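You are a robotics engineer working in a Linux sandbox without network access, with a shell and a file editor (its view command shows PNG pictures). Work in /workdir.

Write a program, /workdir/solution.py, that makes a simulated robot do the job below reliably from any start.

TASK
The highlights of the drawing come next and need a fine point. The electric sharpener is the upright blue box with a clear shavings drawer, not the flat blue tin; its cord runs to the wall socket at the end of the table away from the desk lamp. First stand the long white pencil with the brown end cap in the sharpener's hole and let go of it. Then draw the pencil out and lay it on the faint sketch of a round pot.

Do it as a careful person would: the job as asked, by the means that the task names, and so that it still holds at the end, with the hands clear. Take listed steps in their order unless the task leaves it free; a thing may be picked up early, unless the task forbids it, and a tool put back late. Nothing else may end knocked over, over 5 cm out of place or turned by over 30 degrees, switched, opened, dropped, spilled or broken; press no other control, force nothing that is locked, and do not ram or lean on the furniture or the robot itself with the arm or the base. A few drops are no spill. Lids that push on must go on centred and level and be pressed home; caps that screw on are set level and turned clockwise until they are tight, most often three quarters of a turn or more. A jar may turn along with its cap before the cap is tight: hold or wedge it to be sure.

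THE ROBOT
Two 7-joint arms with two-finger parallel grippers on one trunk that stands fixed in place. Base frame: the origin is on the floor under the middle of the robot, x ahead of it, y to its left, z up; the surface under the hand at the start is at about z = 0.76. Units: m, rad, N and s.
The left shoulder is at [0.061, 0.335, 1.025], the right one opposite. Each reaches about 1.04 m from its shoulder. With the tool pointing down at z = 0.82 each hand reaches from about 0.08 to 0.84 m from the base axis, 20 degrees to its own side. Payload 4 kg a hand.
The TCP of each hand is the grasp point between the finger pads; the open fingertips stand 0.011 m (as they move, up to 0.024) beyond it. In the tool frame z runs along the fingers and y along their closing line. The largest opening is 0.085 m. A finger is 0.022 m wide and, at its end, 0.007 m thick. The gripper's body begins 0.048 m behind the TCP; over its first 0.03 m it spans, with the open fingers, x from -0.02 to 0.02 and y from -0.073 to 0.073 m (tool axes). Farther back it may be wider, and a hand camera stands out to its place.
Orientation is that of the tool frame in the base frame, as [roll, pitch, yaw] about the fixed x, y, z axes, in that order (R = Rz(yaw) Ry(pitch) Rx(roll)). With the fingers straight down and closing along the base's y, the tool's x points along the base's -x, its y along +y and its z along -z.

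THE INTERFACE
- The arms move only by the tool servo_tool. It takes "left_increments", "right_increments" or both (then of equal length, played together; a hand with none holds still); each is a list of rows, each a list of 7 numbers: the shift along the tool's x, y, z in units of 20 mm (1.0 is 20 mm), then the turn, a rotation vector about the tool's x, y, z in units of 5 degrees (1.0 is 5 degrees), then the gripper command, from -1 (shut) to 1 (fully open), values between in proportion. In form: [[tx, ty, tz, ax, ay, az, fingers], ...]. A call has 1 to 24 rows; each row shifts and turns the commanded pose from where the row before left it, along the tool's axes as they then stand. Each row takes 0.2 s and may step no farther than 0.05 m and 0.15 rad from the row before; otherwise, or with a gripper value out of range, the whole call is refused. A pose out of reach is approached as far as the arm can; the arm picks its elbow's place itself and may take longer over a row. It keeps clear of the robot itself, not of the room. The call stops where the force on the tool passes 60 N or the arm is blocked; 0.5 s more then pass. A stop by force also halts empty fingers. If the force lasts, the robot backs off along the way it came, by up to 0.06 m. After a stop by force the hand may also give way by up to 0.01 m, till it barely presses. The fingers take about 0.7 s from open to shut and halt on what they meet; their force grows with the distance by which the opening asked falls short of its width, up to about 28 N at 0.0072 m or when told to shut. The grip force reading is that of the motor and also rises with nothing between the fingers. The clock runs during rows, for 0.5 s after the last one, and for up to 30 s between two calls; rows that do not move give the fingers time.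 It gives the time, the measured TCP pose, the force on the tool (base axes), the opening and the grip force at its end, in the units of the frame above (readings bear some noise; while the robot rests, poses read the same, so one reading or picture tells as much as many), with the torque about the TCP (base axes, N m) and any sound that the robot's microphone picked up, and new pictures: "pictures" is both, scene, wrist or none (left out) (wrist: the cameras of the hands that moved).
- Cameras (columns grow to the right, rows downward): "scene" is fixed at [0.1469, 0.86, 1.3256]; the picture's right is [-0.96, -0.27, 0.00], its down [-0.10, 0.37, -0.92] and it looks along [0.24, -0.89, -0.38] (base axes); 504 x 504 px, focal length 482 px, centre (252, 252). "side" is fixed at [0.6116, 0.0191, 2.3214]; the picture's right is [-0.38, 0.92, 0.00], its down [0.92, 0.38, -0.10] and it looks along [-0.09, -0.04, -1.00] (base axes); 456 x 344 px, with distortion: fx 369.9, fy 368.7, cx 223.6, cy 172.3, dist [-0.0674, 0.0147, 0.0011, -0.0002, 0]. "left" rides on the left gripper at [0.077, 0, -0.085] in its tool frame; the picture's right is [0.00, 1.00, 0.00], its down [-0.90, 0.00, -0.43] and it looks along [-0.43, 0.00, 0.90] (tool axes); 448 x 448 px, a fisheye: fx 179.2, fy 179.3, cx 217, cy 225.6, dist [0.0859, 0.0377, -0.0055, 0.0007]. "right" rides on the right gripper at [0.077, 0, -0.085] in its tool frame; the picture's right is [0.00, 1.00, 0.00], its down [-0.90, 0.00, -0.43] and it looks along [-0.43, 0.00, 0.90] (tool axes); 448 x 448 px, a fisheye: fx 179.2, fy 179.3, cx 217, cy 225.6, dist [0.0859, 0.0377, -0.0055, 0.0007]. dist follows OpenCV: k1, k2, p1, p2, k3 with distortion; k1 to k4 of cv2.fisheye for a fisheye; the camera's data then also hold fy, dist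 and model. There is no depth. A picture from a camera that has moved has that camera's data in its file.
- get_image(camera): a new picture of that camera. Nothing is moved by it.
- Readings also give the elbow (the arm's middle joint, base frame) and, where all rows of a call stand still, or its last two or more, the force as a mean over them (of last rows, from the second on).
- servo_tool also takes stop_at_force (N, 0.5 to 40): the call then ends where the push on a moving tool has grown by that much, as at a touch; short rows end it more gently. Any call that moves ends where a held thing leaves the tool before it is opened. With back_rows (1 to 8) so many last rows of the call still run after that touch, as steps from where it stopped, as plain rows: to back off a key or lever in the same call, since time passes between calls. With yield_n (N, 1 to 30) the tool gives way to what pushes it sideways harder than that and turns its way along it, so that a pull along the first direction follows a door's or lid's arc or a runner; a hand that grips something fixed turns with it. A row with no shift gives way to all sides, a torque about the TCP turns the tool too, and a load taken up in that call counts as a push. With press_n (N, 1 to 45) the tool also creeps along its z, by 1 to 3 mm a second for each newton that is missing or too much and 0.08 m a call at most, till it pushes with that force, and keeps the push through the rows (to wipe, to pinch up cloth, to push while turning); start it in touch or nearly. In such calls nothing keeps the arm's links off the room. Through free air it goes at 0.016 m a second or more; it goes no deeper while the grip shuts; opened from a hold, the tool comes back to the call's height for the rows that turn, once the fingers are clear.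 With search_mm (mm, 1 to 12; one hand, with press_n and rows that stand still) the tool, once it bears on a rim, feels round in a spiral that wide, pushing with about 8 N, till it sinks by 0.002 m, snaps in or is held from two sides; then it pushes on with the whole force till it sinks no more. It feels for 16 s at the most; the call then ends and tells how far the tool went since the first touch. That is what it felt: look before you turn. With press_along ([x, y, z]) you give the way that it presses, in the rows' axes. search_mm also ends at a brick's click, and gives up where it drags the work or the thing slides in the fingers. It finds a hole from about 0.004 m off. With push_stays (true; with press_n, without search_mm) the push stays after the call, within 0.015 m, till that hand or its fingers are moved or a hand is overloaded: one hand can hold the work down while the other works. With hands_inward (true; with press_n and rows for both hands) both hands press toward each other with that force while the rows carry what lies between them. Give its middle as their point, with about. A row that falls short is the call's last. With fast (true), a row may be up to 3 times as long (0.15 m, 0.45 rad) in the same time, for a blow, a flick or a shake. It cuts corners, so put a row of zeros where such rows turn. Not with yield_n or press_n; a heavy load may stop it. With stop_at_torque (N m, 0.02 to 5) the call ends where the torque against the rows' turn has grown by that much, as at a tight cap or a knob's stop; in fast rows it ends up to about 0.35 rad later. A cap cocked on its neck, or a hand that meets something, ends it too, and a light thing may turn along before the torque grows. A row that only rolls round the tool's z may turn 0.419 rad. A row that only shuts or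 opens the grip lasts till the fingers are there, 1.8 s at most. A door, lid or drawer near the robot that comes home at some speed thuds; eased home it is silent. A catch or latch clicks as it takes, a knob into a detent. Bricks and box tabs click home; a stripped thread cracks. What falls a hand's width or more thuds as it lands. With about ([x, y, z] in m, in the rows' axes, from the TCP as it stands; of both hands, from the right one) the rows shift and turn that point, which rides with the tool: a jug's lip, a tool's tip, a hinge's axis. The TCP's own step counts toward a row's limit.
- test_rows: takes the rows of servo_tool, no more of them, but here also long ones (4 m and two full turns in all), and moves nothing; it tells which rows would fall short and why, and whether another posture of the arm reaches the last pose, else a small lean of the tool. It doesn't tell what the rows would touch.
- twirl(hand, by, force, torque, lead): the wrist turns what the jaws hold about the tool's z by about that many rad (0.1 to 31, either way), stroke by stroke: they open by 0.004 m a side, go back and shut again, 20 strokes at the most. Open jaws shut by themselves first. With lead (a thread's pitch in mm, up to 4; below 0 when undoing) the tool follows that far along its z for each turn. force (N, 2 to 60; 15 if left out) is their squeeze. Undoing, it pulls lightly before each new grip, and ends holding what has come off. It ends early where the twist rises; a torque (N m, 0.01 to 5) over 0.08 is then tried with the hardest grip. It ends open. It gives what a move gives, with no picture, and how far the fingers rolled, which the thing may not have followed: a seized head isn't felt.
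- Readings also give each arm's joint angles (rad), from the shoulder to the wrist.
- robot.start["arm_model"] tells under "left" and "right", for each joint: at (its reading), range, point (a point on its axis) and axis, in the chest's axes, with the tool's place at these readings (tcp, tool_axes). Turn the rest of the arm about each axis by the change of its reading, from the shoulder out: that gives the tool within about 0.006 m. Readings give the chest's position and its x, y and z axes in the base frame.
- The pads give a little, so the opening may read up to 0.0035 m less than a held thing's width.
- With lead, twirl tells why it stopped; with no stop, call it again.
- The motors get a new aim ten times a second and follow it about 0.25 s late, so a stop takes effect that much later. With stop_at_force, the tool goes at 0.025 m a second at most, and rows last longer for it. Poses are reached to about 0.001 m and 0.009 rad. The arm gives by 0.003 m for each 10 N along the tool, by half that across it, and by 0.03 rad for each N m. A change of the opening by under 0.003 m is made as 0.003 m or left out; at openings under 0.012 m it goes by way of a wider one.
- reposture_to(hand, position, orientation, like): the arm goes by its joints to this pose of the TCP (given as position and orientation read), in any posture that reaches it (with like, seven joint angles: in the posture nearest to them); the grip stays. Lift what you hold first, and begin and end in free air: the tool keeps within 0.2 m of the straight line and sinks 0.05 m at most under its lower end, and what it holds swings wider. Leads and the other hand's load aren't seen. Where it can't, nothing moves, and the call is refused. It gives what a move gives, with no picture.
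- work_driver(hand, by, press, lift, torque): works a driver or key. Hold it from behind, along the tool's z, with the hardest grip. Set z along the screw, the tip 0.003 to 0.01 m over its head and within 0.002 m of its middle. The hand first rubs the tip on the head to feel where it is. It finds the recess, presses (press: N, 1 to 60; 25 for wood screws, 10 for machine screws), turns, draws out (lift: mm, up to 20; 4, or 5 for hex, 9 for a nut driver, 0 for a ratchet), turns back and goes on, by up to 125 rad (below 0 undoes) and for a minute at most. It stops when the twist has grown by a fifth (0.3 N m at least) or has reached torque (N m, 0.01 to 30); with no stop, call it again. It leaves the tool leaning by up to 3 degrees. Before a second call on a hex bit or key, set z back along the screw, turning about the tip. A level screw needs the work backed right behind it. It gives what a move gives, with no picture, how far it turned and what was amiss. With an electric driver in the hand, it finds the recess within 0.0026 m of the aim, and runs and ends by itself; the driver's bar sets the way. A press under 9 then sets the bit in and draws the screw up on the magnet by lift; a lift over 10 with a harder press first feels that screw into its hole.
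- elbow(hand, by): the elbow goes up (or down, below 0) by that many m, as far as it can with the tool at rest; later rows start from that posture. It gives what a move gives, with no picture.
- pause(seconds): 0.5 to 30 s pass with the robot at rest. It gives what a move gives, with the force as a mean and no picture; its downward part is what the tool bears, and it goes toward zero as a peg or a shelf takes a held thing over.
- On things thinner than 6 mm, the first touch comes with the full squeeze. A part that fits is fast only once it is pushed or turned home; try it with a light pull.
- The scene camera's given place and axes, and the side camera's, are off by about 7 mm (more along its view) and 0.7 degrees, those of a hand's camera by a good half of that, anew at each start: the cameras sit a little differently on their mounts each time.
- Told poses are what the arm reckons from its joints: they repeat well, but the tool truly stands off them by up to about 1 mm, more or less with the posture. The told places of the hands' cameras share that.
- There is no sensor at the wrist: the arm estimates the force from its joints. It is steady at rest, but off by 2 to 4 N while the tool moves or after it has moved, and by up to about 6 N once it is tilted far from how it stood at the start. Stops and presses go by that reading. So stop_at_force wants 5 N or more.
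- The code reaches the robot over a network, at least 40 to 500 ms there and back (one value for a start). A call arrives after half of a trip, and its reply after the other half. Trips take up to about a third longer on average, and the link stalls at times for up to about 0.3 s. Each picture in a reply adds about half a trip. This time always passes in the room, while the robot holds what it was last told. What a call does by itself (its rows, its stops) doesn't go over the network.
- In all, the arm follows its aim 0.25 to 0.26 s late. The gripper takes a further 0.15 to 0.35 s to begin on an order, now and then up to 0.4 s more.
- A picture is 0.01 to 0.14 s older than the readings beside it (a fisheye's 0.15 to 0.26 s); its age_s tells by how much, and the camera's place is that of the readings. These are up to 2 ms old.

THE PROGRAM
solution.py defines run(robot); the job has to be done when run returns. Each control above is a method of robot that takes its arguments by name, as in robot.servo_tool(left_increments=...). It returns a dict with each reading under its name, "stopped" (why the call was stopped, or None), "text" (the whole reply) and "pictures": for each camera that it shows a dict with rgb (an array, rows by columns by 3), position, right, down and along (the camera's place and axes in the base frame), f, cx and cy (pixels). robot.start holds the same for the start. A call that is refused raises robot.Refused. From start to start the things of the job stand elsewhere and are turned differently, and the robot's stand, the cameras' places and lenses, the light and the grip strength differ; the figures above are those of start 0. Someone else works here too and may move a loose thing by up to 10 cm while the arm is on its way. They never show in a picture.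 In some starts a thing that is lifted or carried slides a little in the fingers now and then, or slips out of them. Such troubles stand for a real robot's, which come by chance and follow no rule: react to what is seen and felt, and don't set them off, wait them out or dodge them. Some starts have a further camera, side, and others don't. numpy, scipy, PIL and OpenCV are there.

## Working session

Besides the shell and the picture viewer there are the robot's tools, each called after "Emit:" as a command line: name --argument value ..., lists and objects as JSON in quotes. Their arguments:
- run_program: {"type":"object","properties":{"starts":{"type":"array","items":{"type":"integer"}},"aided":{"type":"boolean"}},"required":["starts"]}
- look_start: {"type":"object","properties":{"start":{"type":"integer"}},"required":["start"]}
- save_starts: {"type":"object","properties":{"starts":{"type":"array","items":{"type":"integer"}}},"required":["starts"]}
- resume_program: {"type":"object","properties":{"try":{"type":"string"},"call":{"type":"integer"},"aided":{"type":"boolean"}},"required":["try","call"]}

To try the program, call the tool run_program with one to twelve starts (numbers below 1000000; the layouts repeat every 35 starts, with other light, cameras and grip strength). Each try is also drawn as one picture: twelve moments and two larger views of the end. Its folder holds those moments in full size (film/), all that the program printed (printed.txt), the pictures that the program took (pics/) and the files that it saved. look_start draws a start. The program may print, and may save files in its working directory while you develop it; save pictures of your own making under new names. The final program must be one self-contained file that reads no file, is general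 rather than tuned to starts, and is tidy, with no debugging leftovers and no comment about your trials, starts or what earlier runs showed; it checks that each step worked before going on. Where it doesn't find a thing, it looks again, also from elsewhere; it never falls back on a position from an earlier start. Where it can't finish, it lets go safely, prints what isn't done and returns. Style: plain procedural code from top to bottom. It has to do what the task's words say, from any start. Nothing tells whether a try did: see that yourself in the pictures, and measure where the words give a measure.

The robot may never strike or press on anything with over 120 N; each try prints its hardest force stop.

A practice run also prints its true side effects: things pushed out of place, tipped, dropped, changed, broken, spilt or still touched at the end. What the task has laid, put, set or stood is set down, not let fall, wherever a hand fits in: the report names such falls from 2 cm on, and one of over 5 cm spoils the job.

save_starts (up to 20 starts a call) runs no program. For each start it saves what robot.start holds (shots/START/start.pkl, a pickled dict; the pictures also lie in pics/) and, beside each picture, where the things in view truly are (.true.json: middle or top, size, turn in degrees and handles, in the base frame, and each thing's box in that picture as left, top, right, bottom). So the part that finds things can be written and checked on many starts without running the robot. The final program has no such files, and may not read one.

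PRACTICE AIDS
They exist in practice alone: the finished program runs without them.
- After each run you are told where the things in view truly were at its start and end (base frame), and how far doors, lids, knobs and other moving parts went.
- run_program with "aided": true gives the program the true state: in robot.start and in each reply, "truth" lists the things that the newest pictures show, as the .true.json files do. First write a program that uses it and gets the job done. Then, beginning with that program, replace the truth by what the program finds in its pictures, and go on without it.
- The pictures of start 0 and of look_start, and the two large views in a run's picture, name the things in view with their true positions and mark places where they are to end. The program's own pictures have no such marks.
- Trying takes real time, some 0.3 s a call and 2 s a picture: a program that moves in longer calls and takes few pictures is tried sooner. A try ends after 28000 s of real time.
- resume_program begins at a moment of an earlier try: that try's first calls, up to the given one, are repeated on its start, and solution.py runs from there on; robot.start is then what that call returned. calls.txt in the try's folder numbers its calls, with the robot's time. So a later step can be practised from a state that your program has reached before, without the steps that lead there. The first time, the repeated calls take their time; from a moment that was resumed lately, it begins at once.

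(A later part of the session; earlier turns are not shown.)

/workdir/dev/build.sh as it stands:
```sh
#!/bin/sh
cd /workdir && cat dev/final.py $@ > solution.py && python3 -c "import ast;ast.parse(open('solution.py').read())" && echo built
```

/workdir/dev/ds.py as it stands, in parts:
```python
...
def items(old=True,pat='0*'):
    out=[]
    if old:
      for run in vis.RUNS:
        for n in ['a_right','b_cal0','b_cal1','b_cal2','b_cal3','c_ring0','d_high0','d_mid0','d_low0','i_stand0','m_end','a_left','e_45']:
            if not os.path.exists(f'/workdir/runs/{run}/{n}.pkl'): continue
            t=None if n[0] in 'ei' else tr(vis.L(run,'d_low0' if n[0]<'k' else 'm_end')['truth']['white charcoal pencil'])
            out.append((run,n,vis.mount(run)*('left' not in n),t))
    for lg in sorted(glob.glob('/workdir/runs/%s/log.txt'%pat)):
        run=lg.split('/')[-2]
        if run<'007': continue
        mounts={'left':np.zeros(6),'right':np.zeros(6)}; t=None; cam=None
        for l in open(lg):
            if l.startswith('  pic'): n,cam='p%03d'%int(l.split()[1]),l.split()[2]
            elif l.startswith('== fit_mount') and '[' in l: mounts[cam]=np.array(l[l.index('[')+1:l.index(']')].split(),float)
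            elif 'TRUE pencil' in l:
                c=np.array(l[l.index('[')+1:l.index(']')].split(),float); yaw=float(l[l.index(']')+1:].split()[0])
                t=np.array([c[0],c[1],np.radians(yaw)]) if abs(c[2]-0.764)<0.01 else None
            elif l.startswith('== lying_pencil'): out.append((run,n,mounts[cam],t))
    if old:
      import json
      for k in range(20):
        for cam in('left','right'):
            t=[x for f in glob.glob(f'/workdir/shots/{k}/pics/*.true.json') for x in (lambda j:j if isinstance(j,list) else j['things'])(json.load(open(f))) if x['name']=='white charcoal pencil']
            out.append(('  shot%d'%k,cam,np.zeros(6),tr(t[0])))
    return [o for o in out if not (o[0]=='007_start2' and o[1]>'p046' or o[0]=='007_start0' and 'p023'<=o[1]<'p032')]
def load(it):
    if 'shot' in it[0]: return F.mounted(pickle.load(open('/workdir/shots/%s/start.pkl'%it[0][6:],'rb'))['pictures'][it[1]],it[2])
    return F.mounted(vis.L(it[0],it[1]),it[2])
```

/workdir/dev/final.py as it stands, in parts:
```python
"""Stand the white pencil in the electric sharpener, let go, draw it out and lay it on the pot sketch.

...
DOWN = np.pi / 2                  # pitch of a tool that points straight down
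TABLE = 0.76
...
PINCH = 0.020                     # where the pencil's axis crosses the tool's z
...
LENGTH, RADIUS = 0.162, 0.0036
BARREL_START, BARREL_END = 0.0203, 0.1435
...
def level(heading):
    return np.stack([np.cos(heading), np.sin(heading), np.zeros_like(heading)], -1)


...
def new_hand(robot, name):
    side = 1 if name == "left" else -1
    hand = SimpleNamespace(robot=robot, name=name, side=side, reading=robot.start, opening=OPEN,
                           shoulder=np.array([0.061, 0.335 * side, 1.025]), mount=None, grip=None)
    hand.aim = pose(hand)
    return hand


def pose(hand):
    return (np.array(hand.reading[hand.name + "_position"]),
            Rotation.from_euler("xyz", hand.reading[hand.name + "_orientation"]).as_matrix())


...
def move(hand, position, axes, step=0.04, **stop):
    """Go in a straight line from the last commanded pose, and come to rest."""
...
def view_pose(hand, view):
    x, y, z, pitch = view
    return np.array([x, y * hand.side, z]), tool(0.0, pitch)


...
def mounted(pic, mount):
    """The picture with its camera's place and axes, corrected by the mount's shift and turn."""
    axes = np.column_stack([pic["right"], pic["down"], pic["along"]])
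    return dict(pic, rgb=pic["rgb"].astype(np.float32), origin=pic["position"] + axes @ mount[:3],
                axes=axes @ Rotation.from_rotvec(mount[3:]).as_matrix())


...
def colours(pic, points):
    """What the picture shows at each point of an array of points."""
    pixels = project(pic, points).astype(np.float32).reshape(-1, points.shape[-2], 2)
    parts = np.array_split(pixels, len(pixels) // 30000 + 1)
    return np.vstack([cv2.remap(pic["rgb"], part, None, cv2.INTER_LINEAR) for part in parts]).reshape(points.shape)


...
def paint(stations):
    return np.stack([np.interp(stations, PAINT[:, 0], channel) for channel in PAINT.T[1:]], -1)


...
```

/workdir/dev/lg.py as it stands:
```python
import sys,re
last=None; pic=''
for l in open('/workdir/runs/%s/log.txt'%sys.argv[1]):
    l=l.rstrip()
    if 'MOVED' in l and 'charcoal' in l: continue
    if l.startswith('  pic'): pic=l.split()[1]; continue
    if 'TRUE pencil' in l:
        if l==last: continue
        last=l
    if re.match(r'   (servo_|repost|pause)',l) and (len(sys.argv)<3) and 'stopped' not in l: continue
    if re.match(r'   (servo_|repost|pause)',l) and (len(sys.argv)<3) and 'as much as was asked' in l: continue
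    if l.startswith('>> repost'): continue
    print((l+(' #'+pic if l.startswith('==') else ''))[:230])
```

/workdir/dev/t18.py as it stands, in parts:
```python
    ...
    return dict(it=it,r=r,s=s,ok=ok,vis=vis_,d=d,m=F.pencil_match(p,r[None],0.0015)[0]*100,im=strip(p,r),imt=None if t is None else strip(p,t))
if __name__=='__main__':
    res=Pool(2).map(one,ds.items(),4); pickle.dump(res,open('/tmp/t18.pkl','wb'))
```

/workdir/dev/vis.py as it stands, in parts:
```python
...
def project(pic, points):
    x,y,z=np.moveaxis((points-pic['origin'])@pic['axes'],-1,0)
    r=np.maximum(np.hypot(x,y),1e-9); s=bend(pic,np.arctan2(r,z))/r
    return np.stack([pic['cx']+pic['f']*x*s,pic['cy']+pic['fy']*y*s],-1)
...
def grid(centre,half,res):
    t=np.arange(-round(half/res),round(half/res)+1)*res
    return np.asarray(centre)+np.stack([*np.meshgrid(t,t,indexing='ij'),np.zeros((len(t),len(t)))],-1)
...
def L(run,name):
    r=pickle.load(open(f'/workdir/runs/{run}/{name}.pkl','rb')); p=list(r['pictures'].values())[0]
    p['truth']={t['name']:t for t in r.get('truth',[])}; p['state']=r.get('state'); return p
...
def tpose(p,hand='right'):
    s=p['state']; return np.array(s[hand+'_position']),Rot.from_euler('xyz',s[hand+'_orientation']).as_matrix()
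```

```bash
cd /workdir; python3 dev/lg.py 009_start46 | grep sketch_in;  python3 dev/lg.py 009_start51 | grep sketch_in; cd dev; cat > t21.py <<'E'
import vis, final as F, numpy as np, cv2, sys
ims=[]
for a in sys.argv[1:]:
    run,n=a.split(':'); p=F.mounted(vis.L(run,'p%03d'%int(n)),np.zeros(6))
    ims.append(np.vstack([p['rgb'].astype(np.uint8),cv2.resize(F.colours(p,F.grid([0.65,0.25],0.76,0.65,0.002)).astype(np.uint8),(448,448),interpolation=cv2.INTER_AREA)[::-1,::-1]])[...,::-1])
cv2.imwrite('/workdir/view/z.png',np.hstack(ims))
E
A=$(python3 lg.py 009_start46 | grep sketch_in | sed 's/.*#/009_start46:/'); B=$(python3 lg.py 009_start51 | grep sketch_in | head -1| sed 's/.*#/009_start51:/'); python3 t21.py $A $B
```

```text
== sketch_in [0.144 0.608 0.76 ] 0.1s #44
== sketch_in [0.142 0.608 0.76 ] 0.2s #46
== sketch_in None 0.2s #21
== sketch_in [0.65  0.254 0.76 ] 0.1s #22
== sketch_in [0.648 0.256 0.76 ] 0.1s #24
```

View /workdir/view/z.png

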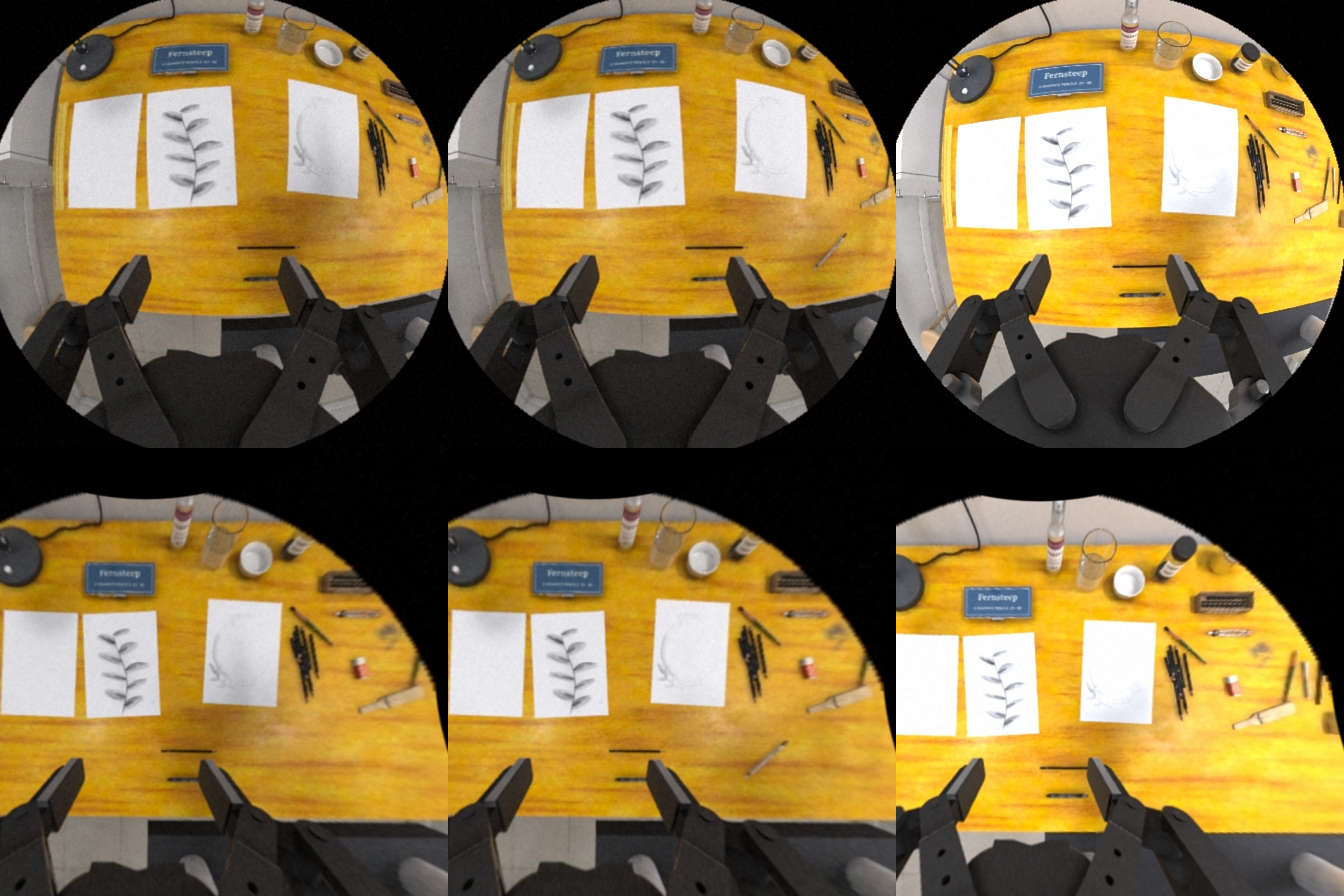

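```bash
cd /workdir/dev; cat > t22.py <<'E'
import vis, final as F, numpy as np, cv2, glob, pickle
from final import *
np.set_printoptions(precision=3,suppress=True,linewidth=200)
def pics():
    for lg in sorted(glob.glob('/workdir/runs/0*/log.txt')):
        run=lg.split('/')[-2]
        if run<'007': continue
        for l in open(lg):
            if l.startswith('  pic'): n='p%03d'%int(l.split()[1])
            elif 'TRUE pot sketch' in l: c=np.array(l[l.index('[')+1:l.index(']')].split(),float)
            elif l.startswith('== sketch_in'): yield run+n,mounted(vis.L(run,n),np.zeros(6)),c
    for k in range(20):
        s=pickle.load(open('/workdir/shots/%d/start.pkl'%k,'rb'))
        import json
        t=[x for f in glob.glob(f'/workdir/shots/{k}/pics/*.true.json') for x in (lambda j:j if isinstance(j,list) else j['things'])(json.load(open(f))) if x['name']=='pot sketch']
        if t: yield 'shot%d'%k,mounted(s['pictures']['left'],np.zeros(6)),np.array(t[0]['centre'])
if __name__=='__main__':
  R={}
  for name,pic,c in pics():
    points = grid([0.65, 0.25], TABLE, 0.65, 0.002)
    rgb = colours(pic, points)
    paper = ((rgb[..., 2] > 0.7 * rgb[..., 0]) & (rgb[..., 2] > 90)).astype(np.uint8)
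    wood=(rgb[..., 2] < 0.6 * rgb[..., 0]) & (rgb[..., 0] > 80)
    paper = cv2.morphologyEx(paper, cv2.MORPH_OPEN, np.ones((5, 5)))
    grey = cv2.GaussianBlur(rgb.mean(-1), (0, 0), 1) + 1
    ink = 1 - grey / cv2.morphologyEx(grey, cv2.MORPH_CLOSE, np.ones((21, 21)))
    got=False
    for outline in cv2.findContours(paper, cv2.RETR_EXTERNAL, cv2.CHAIN_APPROX_SIMPLE)[0]:
        middle, size, turn = cv2.minAreaRect(outline)
        if abs(0.002 * np.sort(size) - [0.21, 0.297]).max() < 0.03:
            box=lambda g: cv2.fillConvexPoly(np.zeros_like(paper), cv2.boxPoints((middle, np.add(size, g), turn)).astype(np.int32), 1) > 0
            q=points[round(middle[1]), round(middle[0])]; d=q-c
            kind='pot' if np.linalg.norm(d)<0.04 else 'leaf' if abs(d[1]-0.345)<0.04 and abs(d[0])<.1 else 'blank' if abs(d[1]-0.58)<0.06 and abs(d[0])<.1 else 'other'
            got|=kind=='pot'
            R.setdefault(kind,[]).append([*np.percentile(ink[box(-16)],[96,99,99.6]),wood[box(16)&~box(4)].mean(),cv2.contourArea(outline)/np.prod(size)])
    if not got and 'shot' not in name: print('no pot',name)
  for k,v in R.items():
    v=np.array(v); print(k,len(v),'min',v.min(0),'2nd',np.sort(v,0)[min(2,len(v)-1)],'max',v.max(0))
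E
python3 t22.py
python3 - <<'E'
import vis, final as F, numpy as np, cv2
ims=[]
for run,ns in(('009_start46',[12,13,14]),('009_start52',[14,15]),('009_start51',[13])):
    for n in ns: ims.append(vis.L(run,'p%03d'%n)['rgb'][...,::-1])
cv2.imwrite('/workdir/view/z.png',np.vstack([np.hstack(ims[:3]),np.hstack(ims[3:])]))
E
```

```text
pot 63 min [0.023 0.062 0.1   0.851 0.755] 2nd [0.046 0.111 0.154 0.858 0.853] max [0.368 0.594 0.7   1.    0.98 ]
leaf 60 min [0.241 0.355 0.409 0.746 0.87 ] 2nd [0.285 0.367 0.425 0.854 0.956] max [0.369 0.649 0.68  1.    0.98 ]
blank 24 min [0.007 0.008 0.009 0.673 0.772] 2nd [0.008 0.01  0.011 0.91  0.958] max [0.022 0.027 0.279 0.99  0.982]
other 8 min [0.068 0.101 0.245 0.234 0.46 ] 2nd [0.073 0.105 0.292 0.275 0.672] max [0.245 0.426 0.471 0.295 0.687]
```

View /workdir/view/z.png

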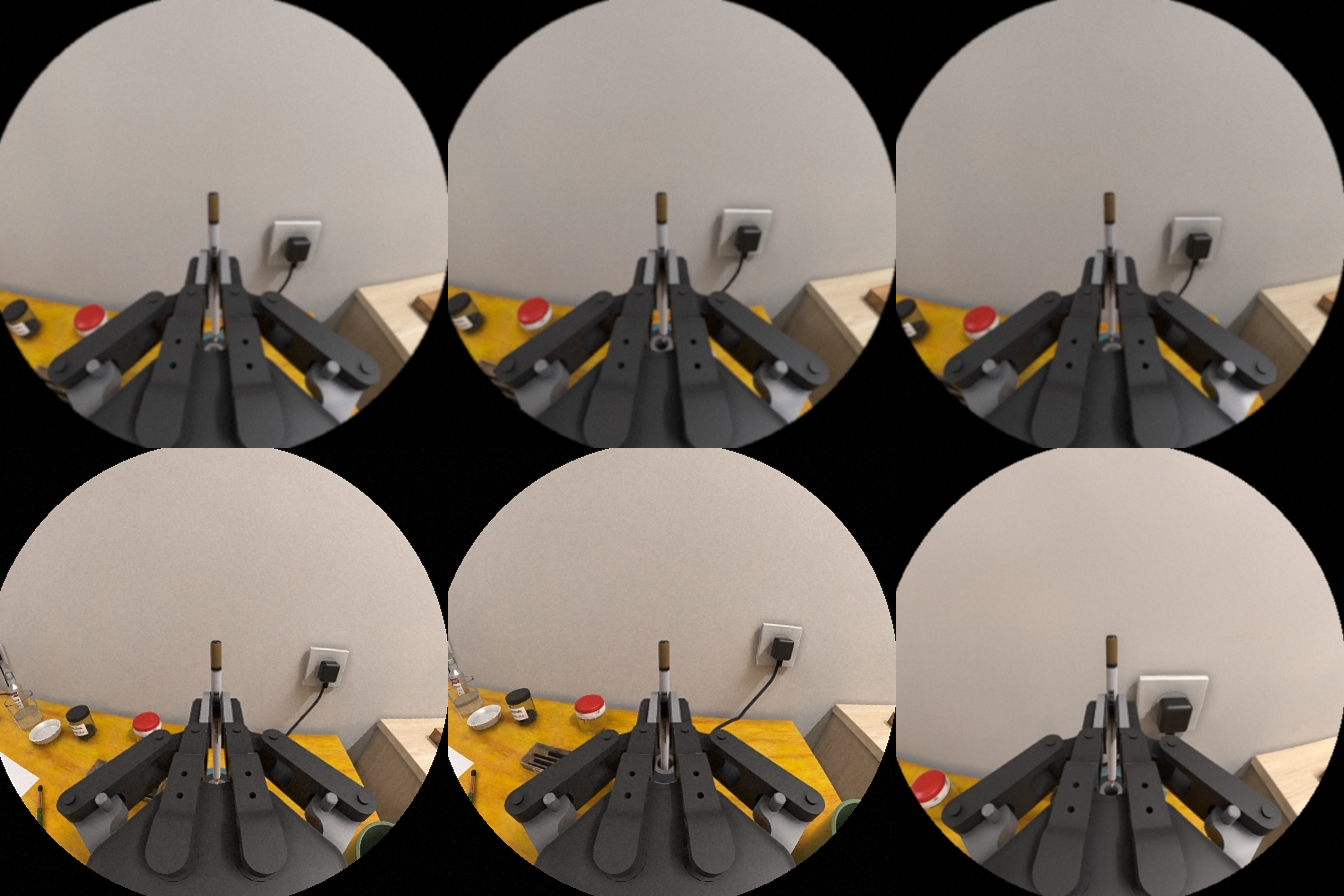

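```bash
cd /workdir/dev; cat > hs.py <<'E'
import vis, final as F, numpy as np, cv2, glob
from types import SimpleNamespace as NS
def held_items(pat='0*'):
    out=[]
    for lg in sorted(glob.glob('/workdir/runs/%s/log.txt'%pat)):
        run=lg.split('/')[-2]
        if run<'007': continue
        m=None
        for l in open(lg):
            if l.startswith('  pic'): n,cam='p%03d'%int(l.split()[1]),l.split()[2]
            elif l.startswith('== fit_mount') and '[' in l and cam=='right': m=np.array(l[l.index('[')+1:l.index(']')].split(),float)
            elif l.startswith('== measure_mouth') and '[' in l: mouth=np.array(l[l.index('[')+1:l.index(']')].split(),float)
            elif l.startswith('== held_pencil'): out.append(('held',run,n,m,mouth))
            elif l.startswith('== rim_shows') and (not out or out[-1][2]!=n): out.append(('deep',run,n,m,mouth))
    return out
def get(it):
    p=F.mounted(vis.L(it[1],it[2]),it[3]); return p,*vis.tpose(p)
def hstrip(p,position,axes,res=0.0004):
    x, y = np.arange(0.07, -0.135, -res), np.arange(-25, 26) * res
    return F.colours(p, position + np.stack(np.broadcast_arrays(x[:, None], y, F.PINCH-F.RADIUS), -1) @ axes.T)
if __name__=='__main__':
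    its=[i for i in held_items() if i[0]=='held']; sel=[]; last=None
    for i in its:
        if i[1]!=last or i[1].endswith('46') and i[2]<'p015': sel.append(i)
        last=i[1]
    ims=[]
    for i in sel:
        im=(hstrip(*get(i))*1.3).clip(0,255).astype(np.uint8)[...,::-1].copy(); cv2.putText(im,i[1][9:],(2,12),0,0.4,(0,0,255)); im[:,0]=0; ims.append(im)
    a=np.hstack(ims)
    ims=[]
    for i in [i for i in held_items() if i[0]=='deep'][::2][:18]:
        p,pos,ax=get(i); u,v=F.project(p,i[4]).round().astype(int); im=cv2.resize((p['rgb'][v-25:v+20,u-18:u+18]*1.5).clip(0,255).astype(np.uint8)[...,::-1],None,fx=4,fy=4,interpolation=cv2.INTER_CUBIC)
        h=np.arctan2(i[4][1]+.335,i[4][0]-.061)
        for r in(0.018,0.0245):
            for q in F.project(p,i[4]+r*F.level(h+np.pi+np.array([-.4,0,.4]))): cv2.circle(im,(int((q[0]-u+18.5)*4),int((q[1]-v+25.5)*4)),1,(0,0,255),-1)
        cv2.putText(im,i[1][9:],(2,12),0,0.4,(0,0,255)); ims.append(im)
    while len(ims)%9: ims.append(0*ims[0])
    b=np.vstack([np.hstack(ims[k:k+9]) for k in range(0,len(ims),9)]); w=max(a.shape[1],b.shape[1])
    cv2.imwrite('/workdir/view/z.png',np.vstack([np.pad(x,((0,0),(0,w-x.shape[1]),(0,0))) for x in(a,b)]))
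E
python3 hs.py
```

```text
(no output)
```

View /workdir/view/z.png

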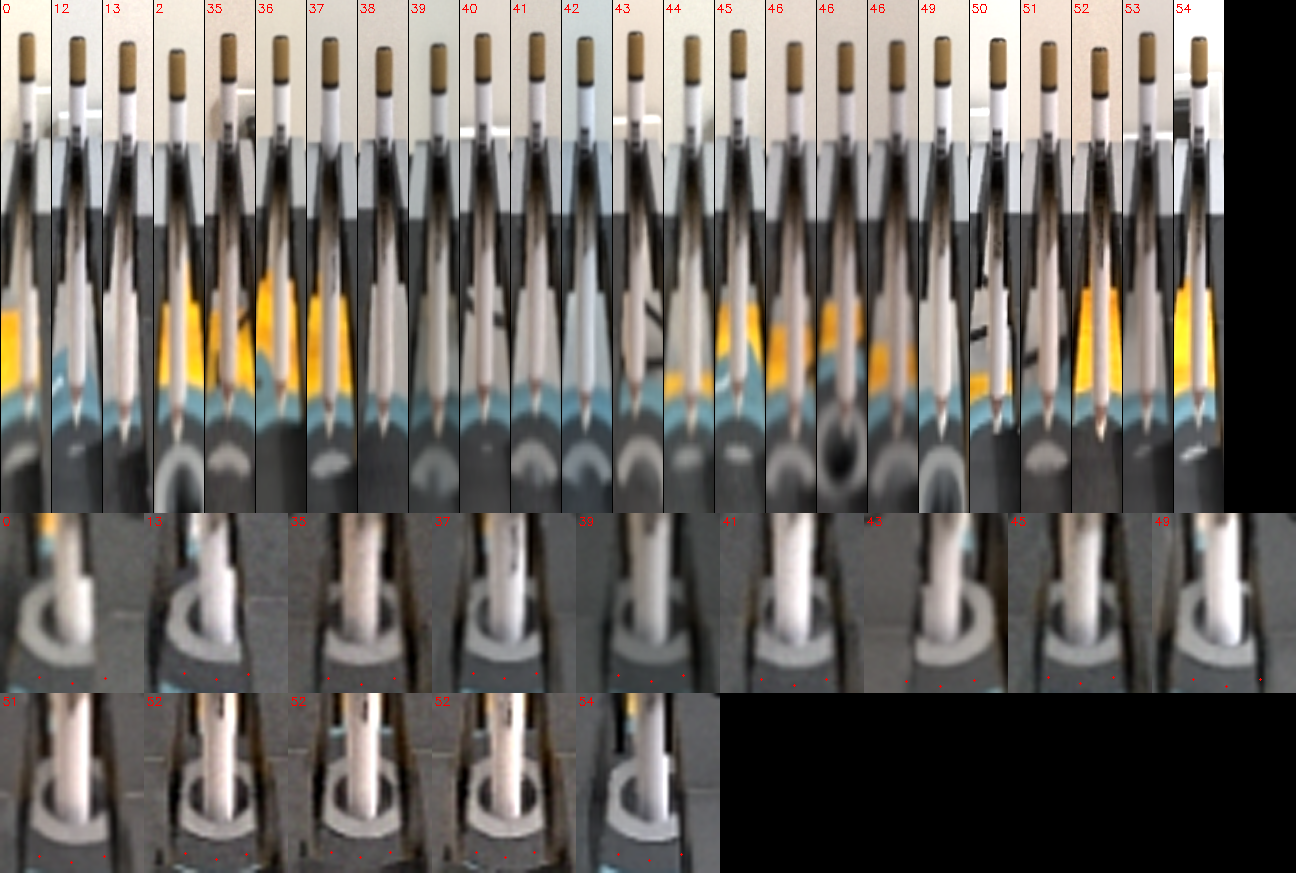

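```bash
cd /workdir/dev; cat > t23.py <<'E'
import hs, final as F, numpy as np
from types import SimpleNamespace as NS
def truth(p,pos,ax):
    t=p['truth']['white charcoal pencil']; c=(np.array(t['centre'])-pos)@ax
    tl,yw=np.radians(t['tilt']),np.radians(t['yaw']); d=np.array([np.cos(tl)*np.cos(yw),np.cos(tl)*np.sin(yw),-np.sin(tl)])@ax
    return c+0.081*d,np.degrees(d[2]),np.degrees(d[1])
def measure(p,pos,ax,f=None):
    F.look=lambda h:p; F.pose=lambda h:(pos,ax)
    return (f or F.held_pencil)(None)
if __name__=='__main__':
  last=None; line=''
  for it in hs.held_items():
    if it[0]!='held': continue
    p,pos,ax=hs.get(it); tip,tilt,side=truth(p,pos,ax)
    try: pt,tl=measure(p,pos,ax)[:2]
    except F.Setback: pt,tl=np.zeros(3),9
    if it[1]!=last: print(line); line='%-4s true tip %s |'%(it[1][9:],np.round(tip*1000).astype(int))
    last=it[1]; line+=' %.1f/%.1f'%(tilt,np.degrees(tl))
  print(line)
E
python3 t23.py; python3 lg.py 009_start43 v | sed -n '/>> draw_out/,$p' | grep -A10 ">> set_down" | cut -c1-120
```

```text
0    true tip [-107    0   20] | -0.0/1.5 -0.0/1.4 0.1/1.5
12   true tip [-108    0   20] | 0.0/1.4 0.0/1.3 0.0/1.4 -0.0/1.4
13   true tip [-109    1   20] | -0.0/0.0 -0.0/-0.1 0.0/-0.2 -0.0/-0.1
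2    true tip [-112    1   18] | -1.0/0.5 -1.0/0.5 0.8/0.6
35   true tip [-106    0   21] | -0.0/1.6 -0.0/1.4 0.3/1.2 0.3/1.4
36   true tip [-108    0   21] | 0.0/2.1 -0.0/1.7 0.6/1.6 0.6/1.5 0.6/1.6
37   true tip [-108    1   20] | -0.0/-4.4 -0.0/-0.3 0.0/-0.2
38   true tip [-112   -1   20] | -0.1/1.0 -0.1/1.0 -0.1/0.8 0.0/1.0 -0.1/1.0
39   true tip [-109   -1   20] | -0.0/0.9 0.0/0.9 0.7/0.9 0.7/1.0
40   true tip [-107    0   21] | -0.0/1.0 0.0/0.8 0.4/0.7
41   true tip [-107    0   21] | 0.0/1.7 0.0/1.8 -0.1/1.7 -0.1/1.7
42   true tip [-110    0   21] | 0.0/0.5 0.0/0.3
43   true tip [-106    1   21] | -0.1/1.4 -0.1/1.2 0.0/1.2
44   true tip [-107    0   20] | -0.0/3.2 -0.0/0.3 -0.7/0.3 -0.7/0.2
45   true tip [-105    0   21] | -0.1/1.1 -0.1/1.2 0.2/1.2
46   true tip [-110    0   20] | 0.0/-8.1 -0.0/-4.7 -9.8/8.4 0.0/-4.2 -0.0/-4.7 -9.9/8.0 0.0/-4.4 0.0/-5.3 -10.3/7.3 -10.3/0.5 -10.3/0.7
49   true tip [-109    1   19] | -1.0/-0.1 -1.0/-0.2
50   true tip [-108    0   21] | 0.1/0.1 0.1/0.2 0.1/0.1 0.1/0.1
51   true tip [-109   -1   20] | 0.1/1.3 0.1/1.3 0.2/1.3 0.2/1.2 0.2/1.2 0.2/1.2
52   true tip [-111    1   20] | 0.2/0.0 -1.0/0.2 0.3/0.3 -0.9/0.5 -0.9/0.9 0.8/0.9 -2.0/9.2 -1.9/2.3 2.4/2.2 -1.8/2.3 -1.8/2.3 2.2/2.5 2.2/2.5 -2.8/2.7 -2.8/2.8 2.8/2.7 -4.0/0.2 -4.0/3.7 3.7/3.6 3.7/3.5
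53   true tip [-107    0   20] | -0.3/0.2 -0.2/0.0
54   true tip [-108    0   21] | 0.0/1.0 0.0/1.0 -0.0/0.9 0.0/0.9
>> set_down (right, [0.652 0.3   0.76 ])
   servo_ r t 226.8 [0.4791, -0.0387, 0.9528] F [-0.2, -1.3, -2.4] w 0.0072 q [0.44, 0.57, -0.28, 1.41, 0.15, 1.18, -2.7
   servo_ r t 229.7 [0.6294, 0.2528, 0.8709] F [-1.7, -1.7, -2.7] w 0.0072 q [0.6, 1.1, -0.34, 0.76, 0.09, 0.82, -2.71]
   servo_ r t 231.4 [0.6295, 0.2524, 0.8165] F [-1.2, -0.9, -2.3] w 0.0072 q [0.6, 1.16, -0.32, 0.83, 0.08, 0.7, -2.7]
   servo_ r t 233.3 [0.6291, 0.2523, 0.7968] F [-0.4, -2.7, -2.3] w 0.0072 q [0.6, 1.18, -0.32, 0.84, 0.08, 0.67, -2.69]
   servo_ r t 237.1 [0.6293, 0.2527, 0.7873] F [-1.7, -2.3, 0.5] w 0.0072 q [0.59, 1.2, -0.36, 0.84, 0.13, 0.65, -2.71]
== touch_table True 0.0s #25
   servo_ r t 238.4 [0.6291, 0.2523, 0.7872] F [-1.3, -1.8, -0.3] w 0.0072 q [0.59, 1.2, -0.36, 0.84, 0.13, 0.65, -2.71]
   servo_ r t 239.8 [0.6293, 0.2523, 0.787] F [-1.0, -3.0, 0.3] w 0.0256 q [0.59, 1.2, -0.36, 0.84, 0.13, 0.65, -2.71]
   servo_ r t 241.9 [0.6294, 0.252, 0.8304] F [-1.2, -1.2, -1.7] w 0.026 q [0.59, 1.14, -0.35, 0.82, 0.12, 0.72, -2.72]
   servo_ r t 243.5 [0.6209, 0.2334, 0.8756] F [-1.0, -1.9, -2.8] w 0.0852 q [0.57, 1.04, -0.36, 0.89, 0.1, 0.76, -2.71]
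```

```bash
cd /workdir/dev; cat > t24.py <<'E'
import hs, t23, final as F, numpy as np
from final import *
def held(pic,position,axes,blur,cone,lat):
    x = np.arange(0.07, 0.01, -0.00025)
    line = position + np.stack(np.broadcast_arrays(x, np.array([[-0.001], [0.001]]), PINCH - RADIUS), -1) @ axes.T
    band = x[np.argmax(gaussian_filter1d(colours(pic, line)[..., 2].mean(0), 3, order=1))]
    eye = (pic["origin"] - position) @ axes
    tilt, sideways = np.mgrid[-0.2:0.2:0.004, -0.03:0.031:0.005].reshape(2, -1, 1)
    grip = BARREL_START + band + tilt * band * (eye[0] - band) / (PINCH - RADIUS - eye[2])
    stations = np.arange(0.120, 0.168, 0.001)
    width = np.interp(stations, [BARREL_END, LENGTH], [1, 0])
    reach = stations - grip
    left, right, middle = (colours(pic, position + np.stack([-reach*np.cos(tilt), reach * sideways + y, PINCH + reach * np.sin(tilt)-0.0], -1) @ axes.T) for y in (-lat, lat, 0))
    barrel = middle[:, 5:15].mean(1, keepdims=True)
    cover = width[:, None]**cone
    expected = gaussian_filter1d(cover * paint(stations) * barrel + (1 - cover) * (left + right) / 2, blur, axis=1)
    null=((left+right)/2-middle)
    misfit = ((expected - middle) ** 2).mean((1, 2))
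    gain=(null**2).mean((1,2))
    best = np.argmin(misfit/(gain+100))
    return grip[best,0],tilt[best,0],sideways[best,0],(misfit/(gain+100))[best]
D=[]
for it in hs.held_items():
    if it[0]!='held': continue
    p,pos,ax=hs.get(it); D.append((it,p,pos,ax,pos[2]>0.995))
import sys
for blur,cone,lat in((2,1,.007),(2,.6,.007),(1.5,.5,.0075),(3,.6,.007)):
    R=np.array([held(p,pos,ax,blur,cone,lat) for it,p,pos,ax,hi in D]); ok=np.array([not d[0][1].endswith('52') for d in D]); hi=np.array([d[4] for d in D])
    for nm,m in(('high',ok&hi),('low',ok&~hi)):
        t=np.degrees(R[m,1]); print(blur,cone,lat,nm,m.sum(),'tilt pct',np.percentile(t,[0,10,50,90,100]).round(1),'side mm',np.percentile(R[m,2]*110,[0,10,50,90,100]).round(1),'q',np.percentile(R[m,3],[50,100]).round(2))
    print('  52:',np.degrees(R[~ok,1]).round(1))
E
python3 t24.py
```

```text
2 1 0.007 high 23 tilt pct [-1.4 -0.9  0.  11.  11.2] side mm [-2.7 -1.6  1.6  3.3  3.3] q [0.04 0.09]
2 1 0.007 low 60 tilt pct [-1.8 -1.1 -0.1  1.4  3. ] side mm [-3.3 -2.7  2.8  3.3  3.3] q [0.03 0.1 ]
  52: [-1.1 -1.1  8.3 -0.7 -0.7 -0.5  0.7  0.9  0.5  0.9  8.7  1.4  1.1  1.4  9.2  1.6  2.5  8.7  2.5  2.1]
2 0.6 0.007 high 23 tilt pct [-1.1 -0.9  0.  10.8 11.2] side mm [-3.3 -2.6  0.6  3.3  3.3] q [0.03 0.07]
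2 0.6 0.007 low 60 tilt pct [-1.6 -0.9  0.2  2.3 11.2] side mm [-3.3 -2.7  2.8  3.3  3.3] q [0.03 0.09]
  52: [-0.7  8.7  8.3 -0.5 -0.5  0.   1.1  1.4  0.9  1.4  9.2  1.4  1.6  1.8  9.9  2.1  2.8  9.4  2.8  2.3]
1.5 0.5 0.0075 high 23 tilt pct [-1.4 -0.9  0.  11.  11.2] side mm [-3.3 -2.1  0.6  3.3  3.3] q [0.03 0.08]
1.5 0.5 0.0075 low 60 tilt pct [-1.6 -0.9  0.2  1.9  3.2] side mm [-3.3 -2.7  1.9  3.3  3.3] q [0.03 0.08]
  52: [-0.7 -0.5 -0.7 -0.5 -0.2  0.   1.1  1.4  0.9  1.6  9.2  1.6  1.6  1.8 10.1  2.1  2.5  9.6  2.8  2.5]
3 0.6 0.007 high 23 tilt pct [-0.9 -0.9  0.2 11.  11.2] side mm [-3.3 -3.   1.1  3.3  3.3] q [0.04 0.09]
3 0.6 0.007 low 60 tilt pct [-1.8 -0.9  0.6  7.  11.2] side mm [-3.3 -2.7  2.8  3.3  3.3] q [0.04 0.09]
  52: [-0.7  8.5  8.3 -0.2  8.3  8.7  1.4  1.4  0.9  1.4  9.4 11.   1.6  7.8 10.1  2.1  3.   9.4  2.8  2.5]
```

```bash
cd /workdir/dev; cat > t25.py <<'E'
import hs, t23, final as F, numpy as np
from final import *
def held(pic,position,axes,k,sg,CONE=0.148):
    x, y, surface = np.arange(0.07, -0.135, -0.00025), np.arange(-28, 29) * 0.00025, PINCH - RADIUS
    strip = colours(pic, position + np.stack(np.broadcast_arrays(x[:, None], y, surface), -1) @ axes.T)
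    middle, sides = strip[:, 20:37].mean(1), strip[:, [0, -1]].mean(1)
    band = np.argmax(gaussian_filter1d(middle[:, 2], 3, order=1) * (x > 0.01))
    w=np.array([1,-.5,-.5])
    red = gaussian_filter1d(middle @ w - k * (sides @ w).clip(0), sg)
    win=abs(x[band] - x - (CONE - BARREL_START)) < 0.018
    cone = np.argmax(np.where(win,red,-999))
    prom=red[cone]-np.median(red[cone-80:cone-30])
    eye = (pic["origin"] - position) @ axes
    tilts, ray = np.linspace(-0.25, 0.25, 501), x[[band, cone], None] - eye[0]
    ends = eye[0] + ray * (surface - eye[2] - tilts * eye[0]) / (surface - eye[2] + tilts * ray)
    best = np.argmin(abs((ends[0] - ends[1]) * np.hypot(1, tilts) - (CONE - BARREL_START)))
    prof=gaussian_filter1d((strip[cone-8:cone+9]@w).mean(0),4); sw=y[14+np.argmax(prof[14:-14])]
    prof=gaussian_filter1d((strip[cone-10:cone+30,:,0]).mean(0),4); sw2=y[14+np.argmax(prof[14:-14])]
    return ends[0,best],tilts[best],sw,prom,sw2
D=[]
for it in hs.held_items():
    if it[0]!='held': continue
    p,pos,ax=hs.get(it); D.append((it,p,pos,ax,pos[2]>0.995,t23.truth(p,pos,ax)[0]))
for k,sg in((0,6),(.3,6),(.5,6),(.3,10),(1,8)):
    R=np.array([held(p,pos,ax,k,sg) for it,p,pos,ax,hi,_ in D]); ok=np.array([not d[0][1].endswith('52') for d in D]); hi=np.array([d[4] for d in D]); T=np.array([d[5] for d in D])
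    for nm,m in(('high',ok&hi),('low',ok&~hi)):
        P=lambda v:np.percentile(v,[0,10,50,90,100]).round(1)
        print(k,sg,nm,m.sum(),'tilt',P(np.degrees(R[m,1])),'side',P(R[m,2]*1000),P(R[m,4]*1000),'prom',P(R[m,3])[[0,2]],'along err',P((R[m,0]+BARREL_START-LENGTH-T[m,0])*1000)[[1,2,3]])
    print('  52:',np.degrees(R[~ok,1]).round(1))
E
python3 t25.py
```

```text
0 6 high 23 tilt [1.  1.5 3.  6.3 6.6] side [-3.5 -3.5 -0.8  3.5  3.5] [-3.5 -3.5  1.   3.5  3.5] prom [-1.5  2.8] along err [1.4 2.4 3.5]
0 6 low 60 tilt [0.4 0.6 1.6 2.3 6.6] side [-3.5 -1.   0.   1.3  2.3] [-3.5  0.2  1.2  2.8  3.5] prom [-8.   7.4] along err [0.2 2.  3. ]
  52: [6.5 0.7 0.5 6.1 1.  1.1 6.  2.7 2.4 2.5 2.6 2.8 2.9 2.9 3.  3.1 3.7 4.  3.8 3.8]
0.3 6 high 23 tilt [0.7 0.8 2.2 6.1 6.9] side [-3.5 -3.5 -0.8  0.2  3.5] [-3.5 -2.8  0.8  3.   3.5] prom [1.  4.2] along err [0.6 2.4 3.4]
0.3 6 low 60 tilt [0.4 0.6 1.7 2.3 6.6] side [-3.5 -1.   0.1  1.2  2. ] [-3.5  0.2  1.4  2.8  3.5] prom [-8.4  6.6] along err [0.2 1.9 3. ]
  52: [-0.5  0.8  0.6  0.6  1.1  1.2  1.5  2.9  2.5  2.5  2.6  2.9  2.9  2.9  3.   3.   3.7  4.1  4.   4. ]
0.5 6 high 23 tilt [-1.2  0.7  1.4  5.5  6.9] side [-1.2 -1.  -0.5  1.5  3.5] [-0.2  0.   1.   2.9  3.5] prom [1.6 7.8] along err [0.5 2.3 3.2]
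0.5 6 low 60 tilt [-1.9  0.6  1.7  2.3  6.4] side [-1.2 -1.   0.4  1.5  2. ] [-0.5  0.2  1.5  2.8  3.5] prom [0.3 6.8] along err [0.2 1.7 3. ]
  52: [-0.5  0.9  0.6  0.6  1.2  1.2  1.5  2.9  2.5  2.5  2.6  2.9  2.9  2.9  3.   3.   3.7  4.1  4.   4. ]
0.3 10 high 23 tilt [0.5 0.9 2.4 6.1 6.9] side [-3.5 -3.5 -0.8  0.2  3.5] [-3.5 -2.8  0.8  3.4  3.5] prom [0.6 3.4] along err [0.6 2.4 3.3]
0.3 10 low 60 tilt [0.5 0.7 1.8 2.4 6.6] side [-3.5 -1.   0.   1.2  2. ] [-3.5  0.2  1.4  2.8  3.5] prom [-8.1  5.4] along err [0.3 1.9 3. ]
  52: [-0.3  0.8  0.6  0.6  1.2  1.3  1.5  2.9  2.5  2.5  2.7  2.9  3.   2.9  3.   3.2  3.8  4.   4.   4. ]
1 8 high 23 tilt [-5.8  0.2  1.4  5.5  6.9] side [-1.2 -1.  -0.5  1.5  3.5] [-2.5 -0.2  1.   2.9  3.5] prom [1.5 8.6] along err [0.5 2.1 3.1]
1 8 low 60 tilt [-2.   0.7  1.7  2.4  6.6] side [-1.2 -1.   0.2  1.2  2. ] [-0.5  0.5  1.5  2.8  3.5] prom [1.9 6.6] along err [0.2 1.8 3.1]
  52: [-0.3  1.1  0.7  0.6  1.4  1.4  1.5  3.2  2.7  2.6  2.8  3.   3.1  2.9  3.2  3.1  3.7  4.1  4.   4.2]
```

```bash
cd /workdir/dev
python3 - <<'E'
import hs, final as F, numpy as np, glob, re
np.set_printoptions(precision=2,suppress=True,linewidth=200)
T=[];N=[];rng=np.random.default_rng(0)
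def sc(p,m):
    h=np.arctan2(m[1]+.335,m[0]-.061); sp=F.level(h+np.pi+np.linspace(-0.7,0.7,9))
    ring,dark=F.colours(p,m+np.array([0.0105,0.0165])[:,None,None]*sp).mean(-1)
    return np.sort(ring/dark)[-3]
for it in hs.held_items():
    if it[0]=='deep':
        p,pos,ax=hs.get(it); T.append(sc(p,it[4]))
print(np.sort(T))
for f in sorted(glob.glob('/workdir/runs/00[789]*/log.txt')):
    q={'l':[],'r':[]}; rp=0
    for l in open(f):
        m=re.match(r'   (servo_|repost) (\w) .* q \[(.*?)\]',l)
        if m: q[m[2]].append([float(x) for x in m[3].split(',')]); rp+=m[1]=='repost'
    r=np.array(q['r']); print(f.split('/')[-2][9:],'max|q3| %.2f |q5| %.2f |q7| %.2f rep %d'%(*abs(r[:,[2,4,6]]).max(0),rp),end=' ; ')
E
echo; grep -n "reposture" ../runs/009_start52/calls.txt | head -5; python3 lg.py 009_start52 v | grep "servo_" | sed 's/F \[.*w/w/' | awk '$4>205 && $4<235' | cut -c1-130
```

```text
[1.98 2.01 2.01 2.01 2.02 2.02 2.04 2.06 2.07 2.1  2.14 2.14 2.14 2.15 2.16 2.17 2.18 2.19 2.25 2.26 2.32 2.35 2.45 2.73 2.82 2.82 2.99]
0 max|q3| 0.84 |q5| 0.66 |q7| 2.68 rep 17 ; 12 max|q3| 0.83 |q5| 0.56 |q7| 2.77 rep 4 ; 13 max|q3| 1.00 |q5| 0.85 |q7| 2.76 rep 4 ; 2 max|q3| 0.84 |q5| 0.75 |q7| 2.82 rep 33 ; 35 max|q3| 0.83 |q5| 0.53 |q7| 2.50 rep 4 ; 36 max|q3| 0.83 |q5| 0.74 |q7| 1.60 rep 6 ; 37 max|q3| 0.84 |q5| 0.65 |q7| 2.83 rep 4 ; 38 max|q3| 0.83 |q5| 0.64 |q7| 2.68 rep 4 ; 39 max|q3| 0.84 |q5| 0.73 |q7| 2.73 rep 4 ; 40 max|q3| 0.84 |q5| 0.59 |q7| 2.64 rep 7 ; 41 max|q3| 0.83 |q5| 0.57 |q7| 2.64 rep 4 ; 42 max|q3| 0.84 |q5| 0.63 |q7| 2.62 rep 4 ; 43 max|q3| 0.85 |q5| 0.90 |q7| 3.02 rep 7 ; 44 max|q3| 0.83 |q5| 0.65 |q7| 2.71 rep 4 ; 45 max|q3| 0.84 |q5| 0.59 |q7| 2.56 rep 4 ; 46 max|q3| 0.84 |q5| 0.75 |q7| 2.40 rep 22 ; 49 max|q3| 0.83 |q5| 0.83 |q7| 2.89 rep 4 ; 50 max|q3|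 0.83 |q5| 0.56 |q7| 2.63 rep 4 ; 51 max|q3| 0.83 |q5| 0.65 |q7| 2.65 rep 6 ; 52 max|q3| 1.22 |q5| 3.06 |q7| 2.65 rep 3 ; 53 max|q3| 0.84 |q5| 0.64 |q7| 2.63 rep 4 ; 54 max|q3| 0.83 |q5| 0.81 |q7| 2.69 rep 4 ; 
1:1 6.5 s reposture_to
3:3 17.3 s reposture_to
16:16 41.8 s reposture_to
   servo_ r t 206.7 [0.7945, -0.229, 1.0039] w 0.0073 q [-0.23, 0.96, -0.54, 1.9, 0.04, -1.2, 0.42]
   servo_ r t 208.3 [0.7944, -0.2292, 0.9975] w 0.0073 q [-0.24, 0.98, -0.55, 1.9, 0.04, -1.21, 0.44]
   servo_ r t 209.8 [0.7943, -0.2269, 0.9975] w 0.0073 q [-0.23, 0.93, -0.56, 1.9, -0.01, -1.11, 0.45]
   servo_ r t 211.2 [0.7952, -0.2277, 0.9977] w 0.0073 q [-0.23, 0.93, -0.56, 1.9, -0.01, -1.11, 0.45]
   servo_ r t 216.9 [0.7952, -0.2276, 0.9508] w 0.0069 q [-0.22, 1.04, -0.52, 1.88, 0.04, -1.2, 0.44]
   servo_ r t 217.7 [0.7952, -0.2276, 0.9512] w 0.0069 q [-0.22, 1.04, -0.52, 1.88, 0.04, -1.2, 0.44]
   servo_ r t 220.1 [0.7951, -0.2277, 0.9486] was asked; the commanded pose no
   servo_ r t 221.9 [0.7946, -0.2278, 1.0068] w 0.0069 q [-0.23, 0.91, -0.55, 1.9, -0.02, -1.09, 0.43]
   servo_ r t 225.4 [0.6387, -0.2407, 1.0004] w 0.0069 q [0.94, 0.43, 0.95, 1.97, -1.08, 0.26, 0.8]
   servo_ r t 229.5 [0.7448, -0.3175, 0.9964] w 0.0069 q [0.49, 0.65, 0.83, 1.93, -2.26, 0.7, 2.11]
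   servo_ r t 231.8 [0.7216, -0.1583, 0.9967] w 0.0069 q [0.92, 0.67, 0.9, 1.94, -2.58, 0.44, 2.16]
   servo_ r t 234.3 [0.7834, -0.2194, 1.0033] w 0.0069 q [0.88, 1.21, 1.22, 1.97, -3.06, 1.14, 2.04]
```

```bash
cd /workdir; grep -n "24[01]\.[0-9] s\|238\.[0-9] s" runs/009_start52/calls.txt; cat > dev/e9.py <<'E'

def run(robot):
    h=new_hand(robot,'right'); h.opening=0
    def show(t): print(t,np.round(pose(h)[0],3),np.round(h.reading['right_joint angles'],2),h.reading['right_width'],h.reading['time_s'])
    show('start')
    def tryit(t,p,a,like):
        k={} if like is None else dict(like=[float(x) for x in like])
        try:
            h.reading=robot.reposture_to(hand='right',position=list(map(float,p)),orientation=Rotation.from_matrix(a).as_euler('xyz').tolist(),**k); h.aim=p,a; show(t+' ok'); return True
        except robot.Refused as e: print(t,'refused',e)
    can=[0,.4,0,1.5,0,1.1,0]
    for v in [(0.64,0.24,1.0,0.8),(0.64,0.24,1.06,0.8),(0.64,0.24,1.1,0.6),(0.6,0.3,1.05,1.0),(0.48,0.48,1.08,1.25),(0.48,0.04,0.95,DOWN)]:
        if tryit(str(v),*view_pose(h,v),can): break
    tryit('nolike',*view_pose(h,(0.48,0.04,0.95,DOWN)),None)
    for v in [(0.64,0.3,1.05,0.7),(0.64,0.3,1.05,0.5),(0.64,0.3,1.05,0.9)]:
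        move(h,*view_pose(h,v)); show('moved')
        if tryit(str(v),*view_pose(h,v),can): break
E
dev/build.sh dev/e9.py
```

```text
144:144 238.6 s servo_tool
145:145 241.2 s servo_tool
built
```

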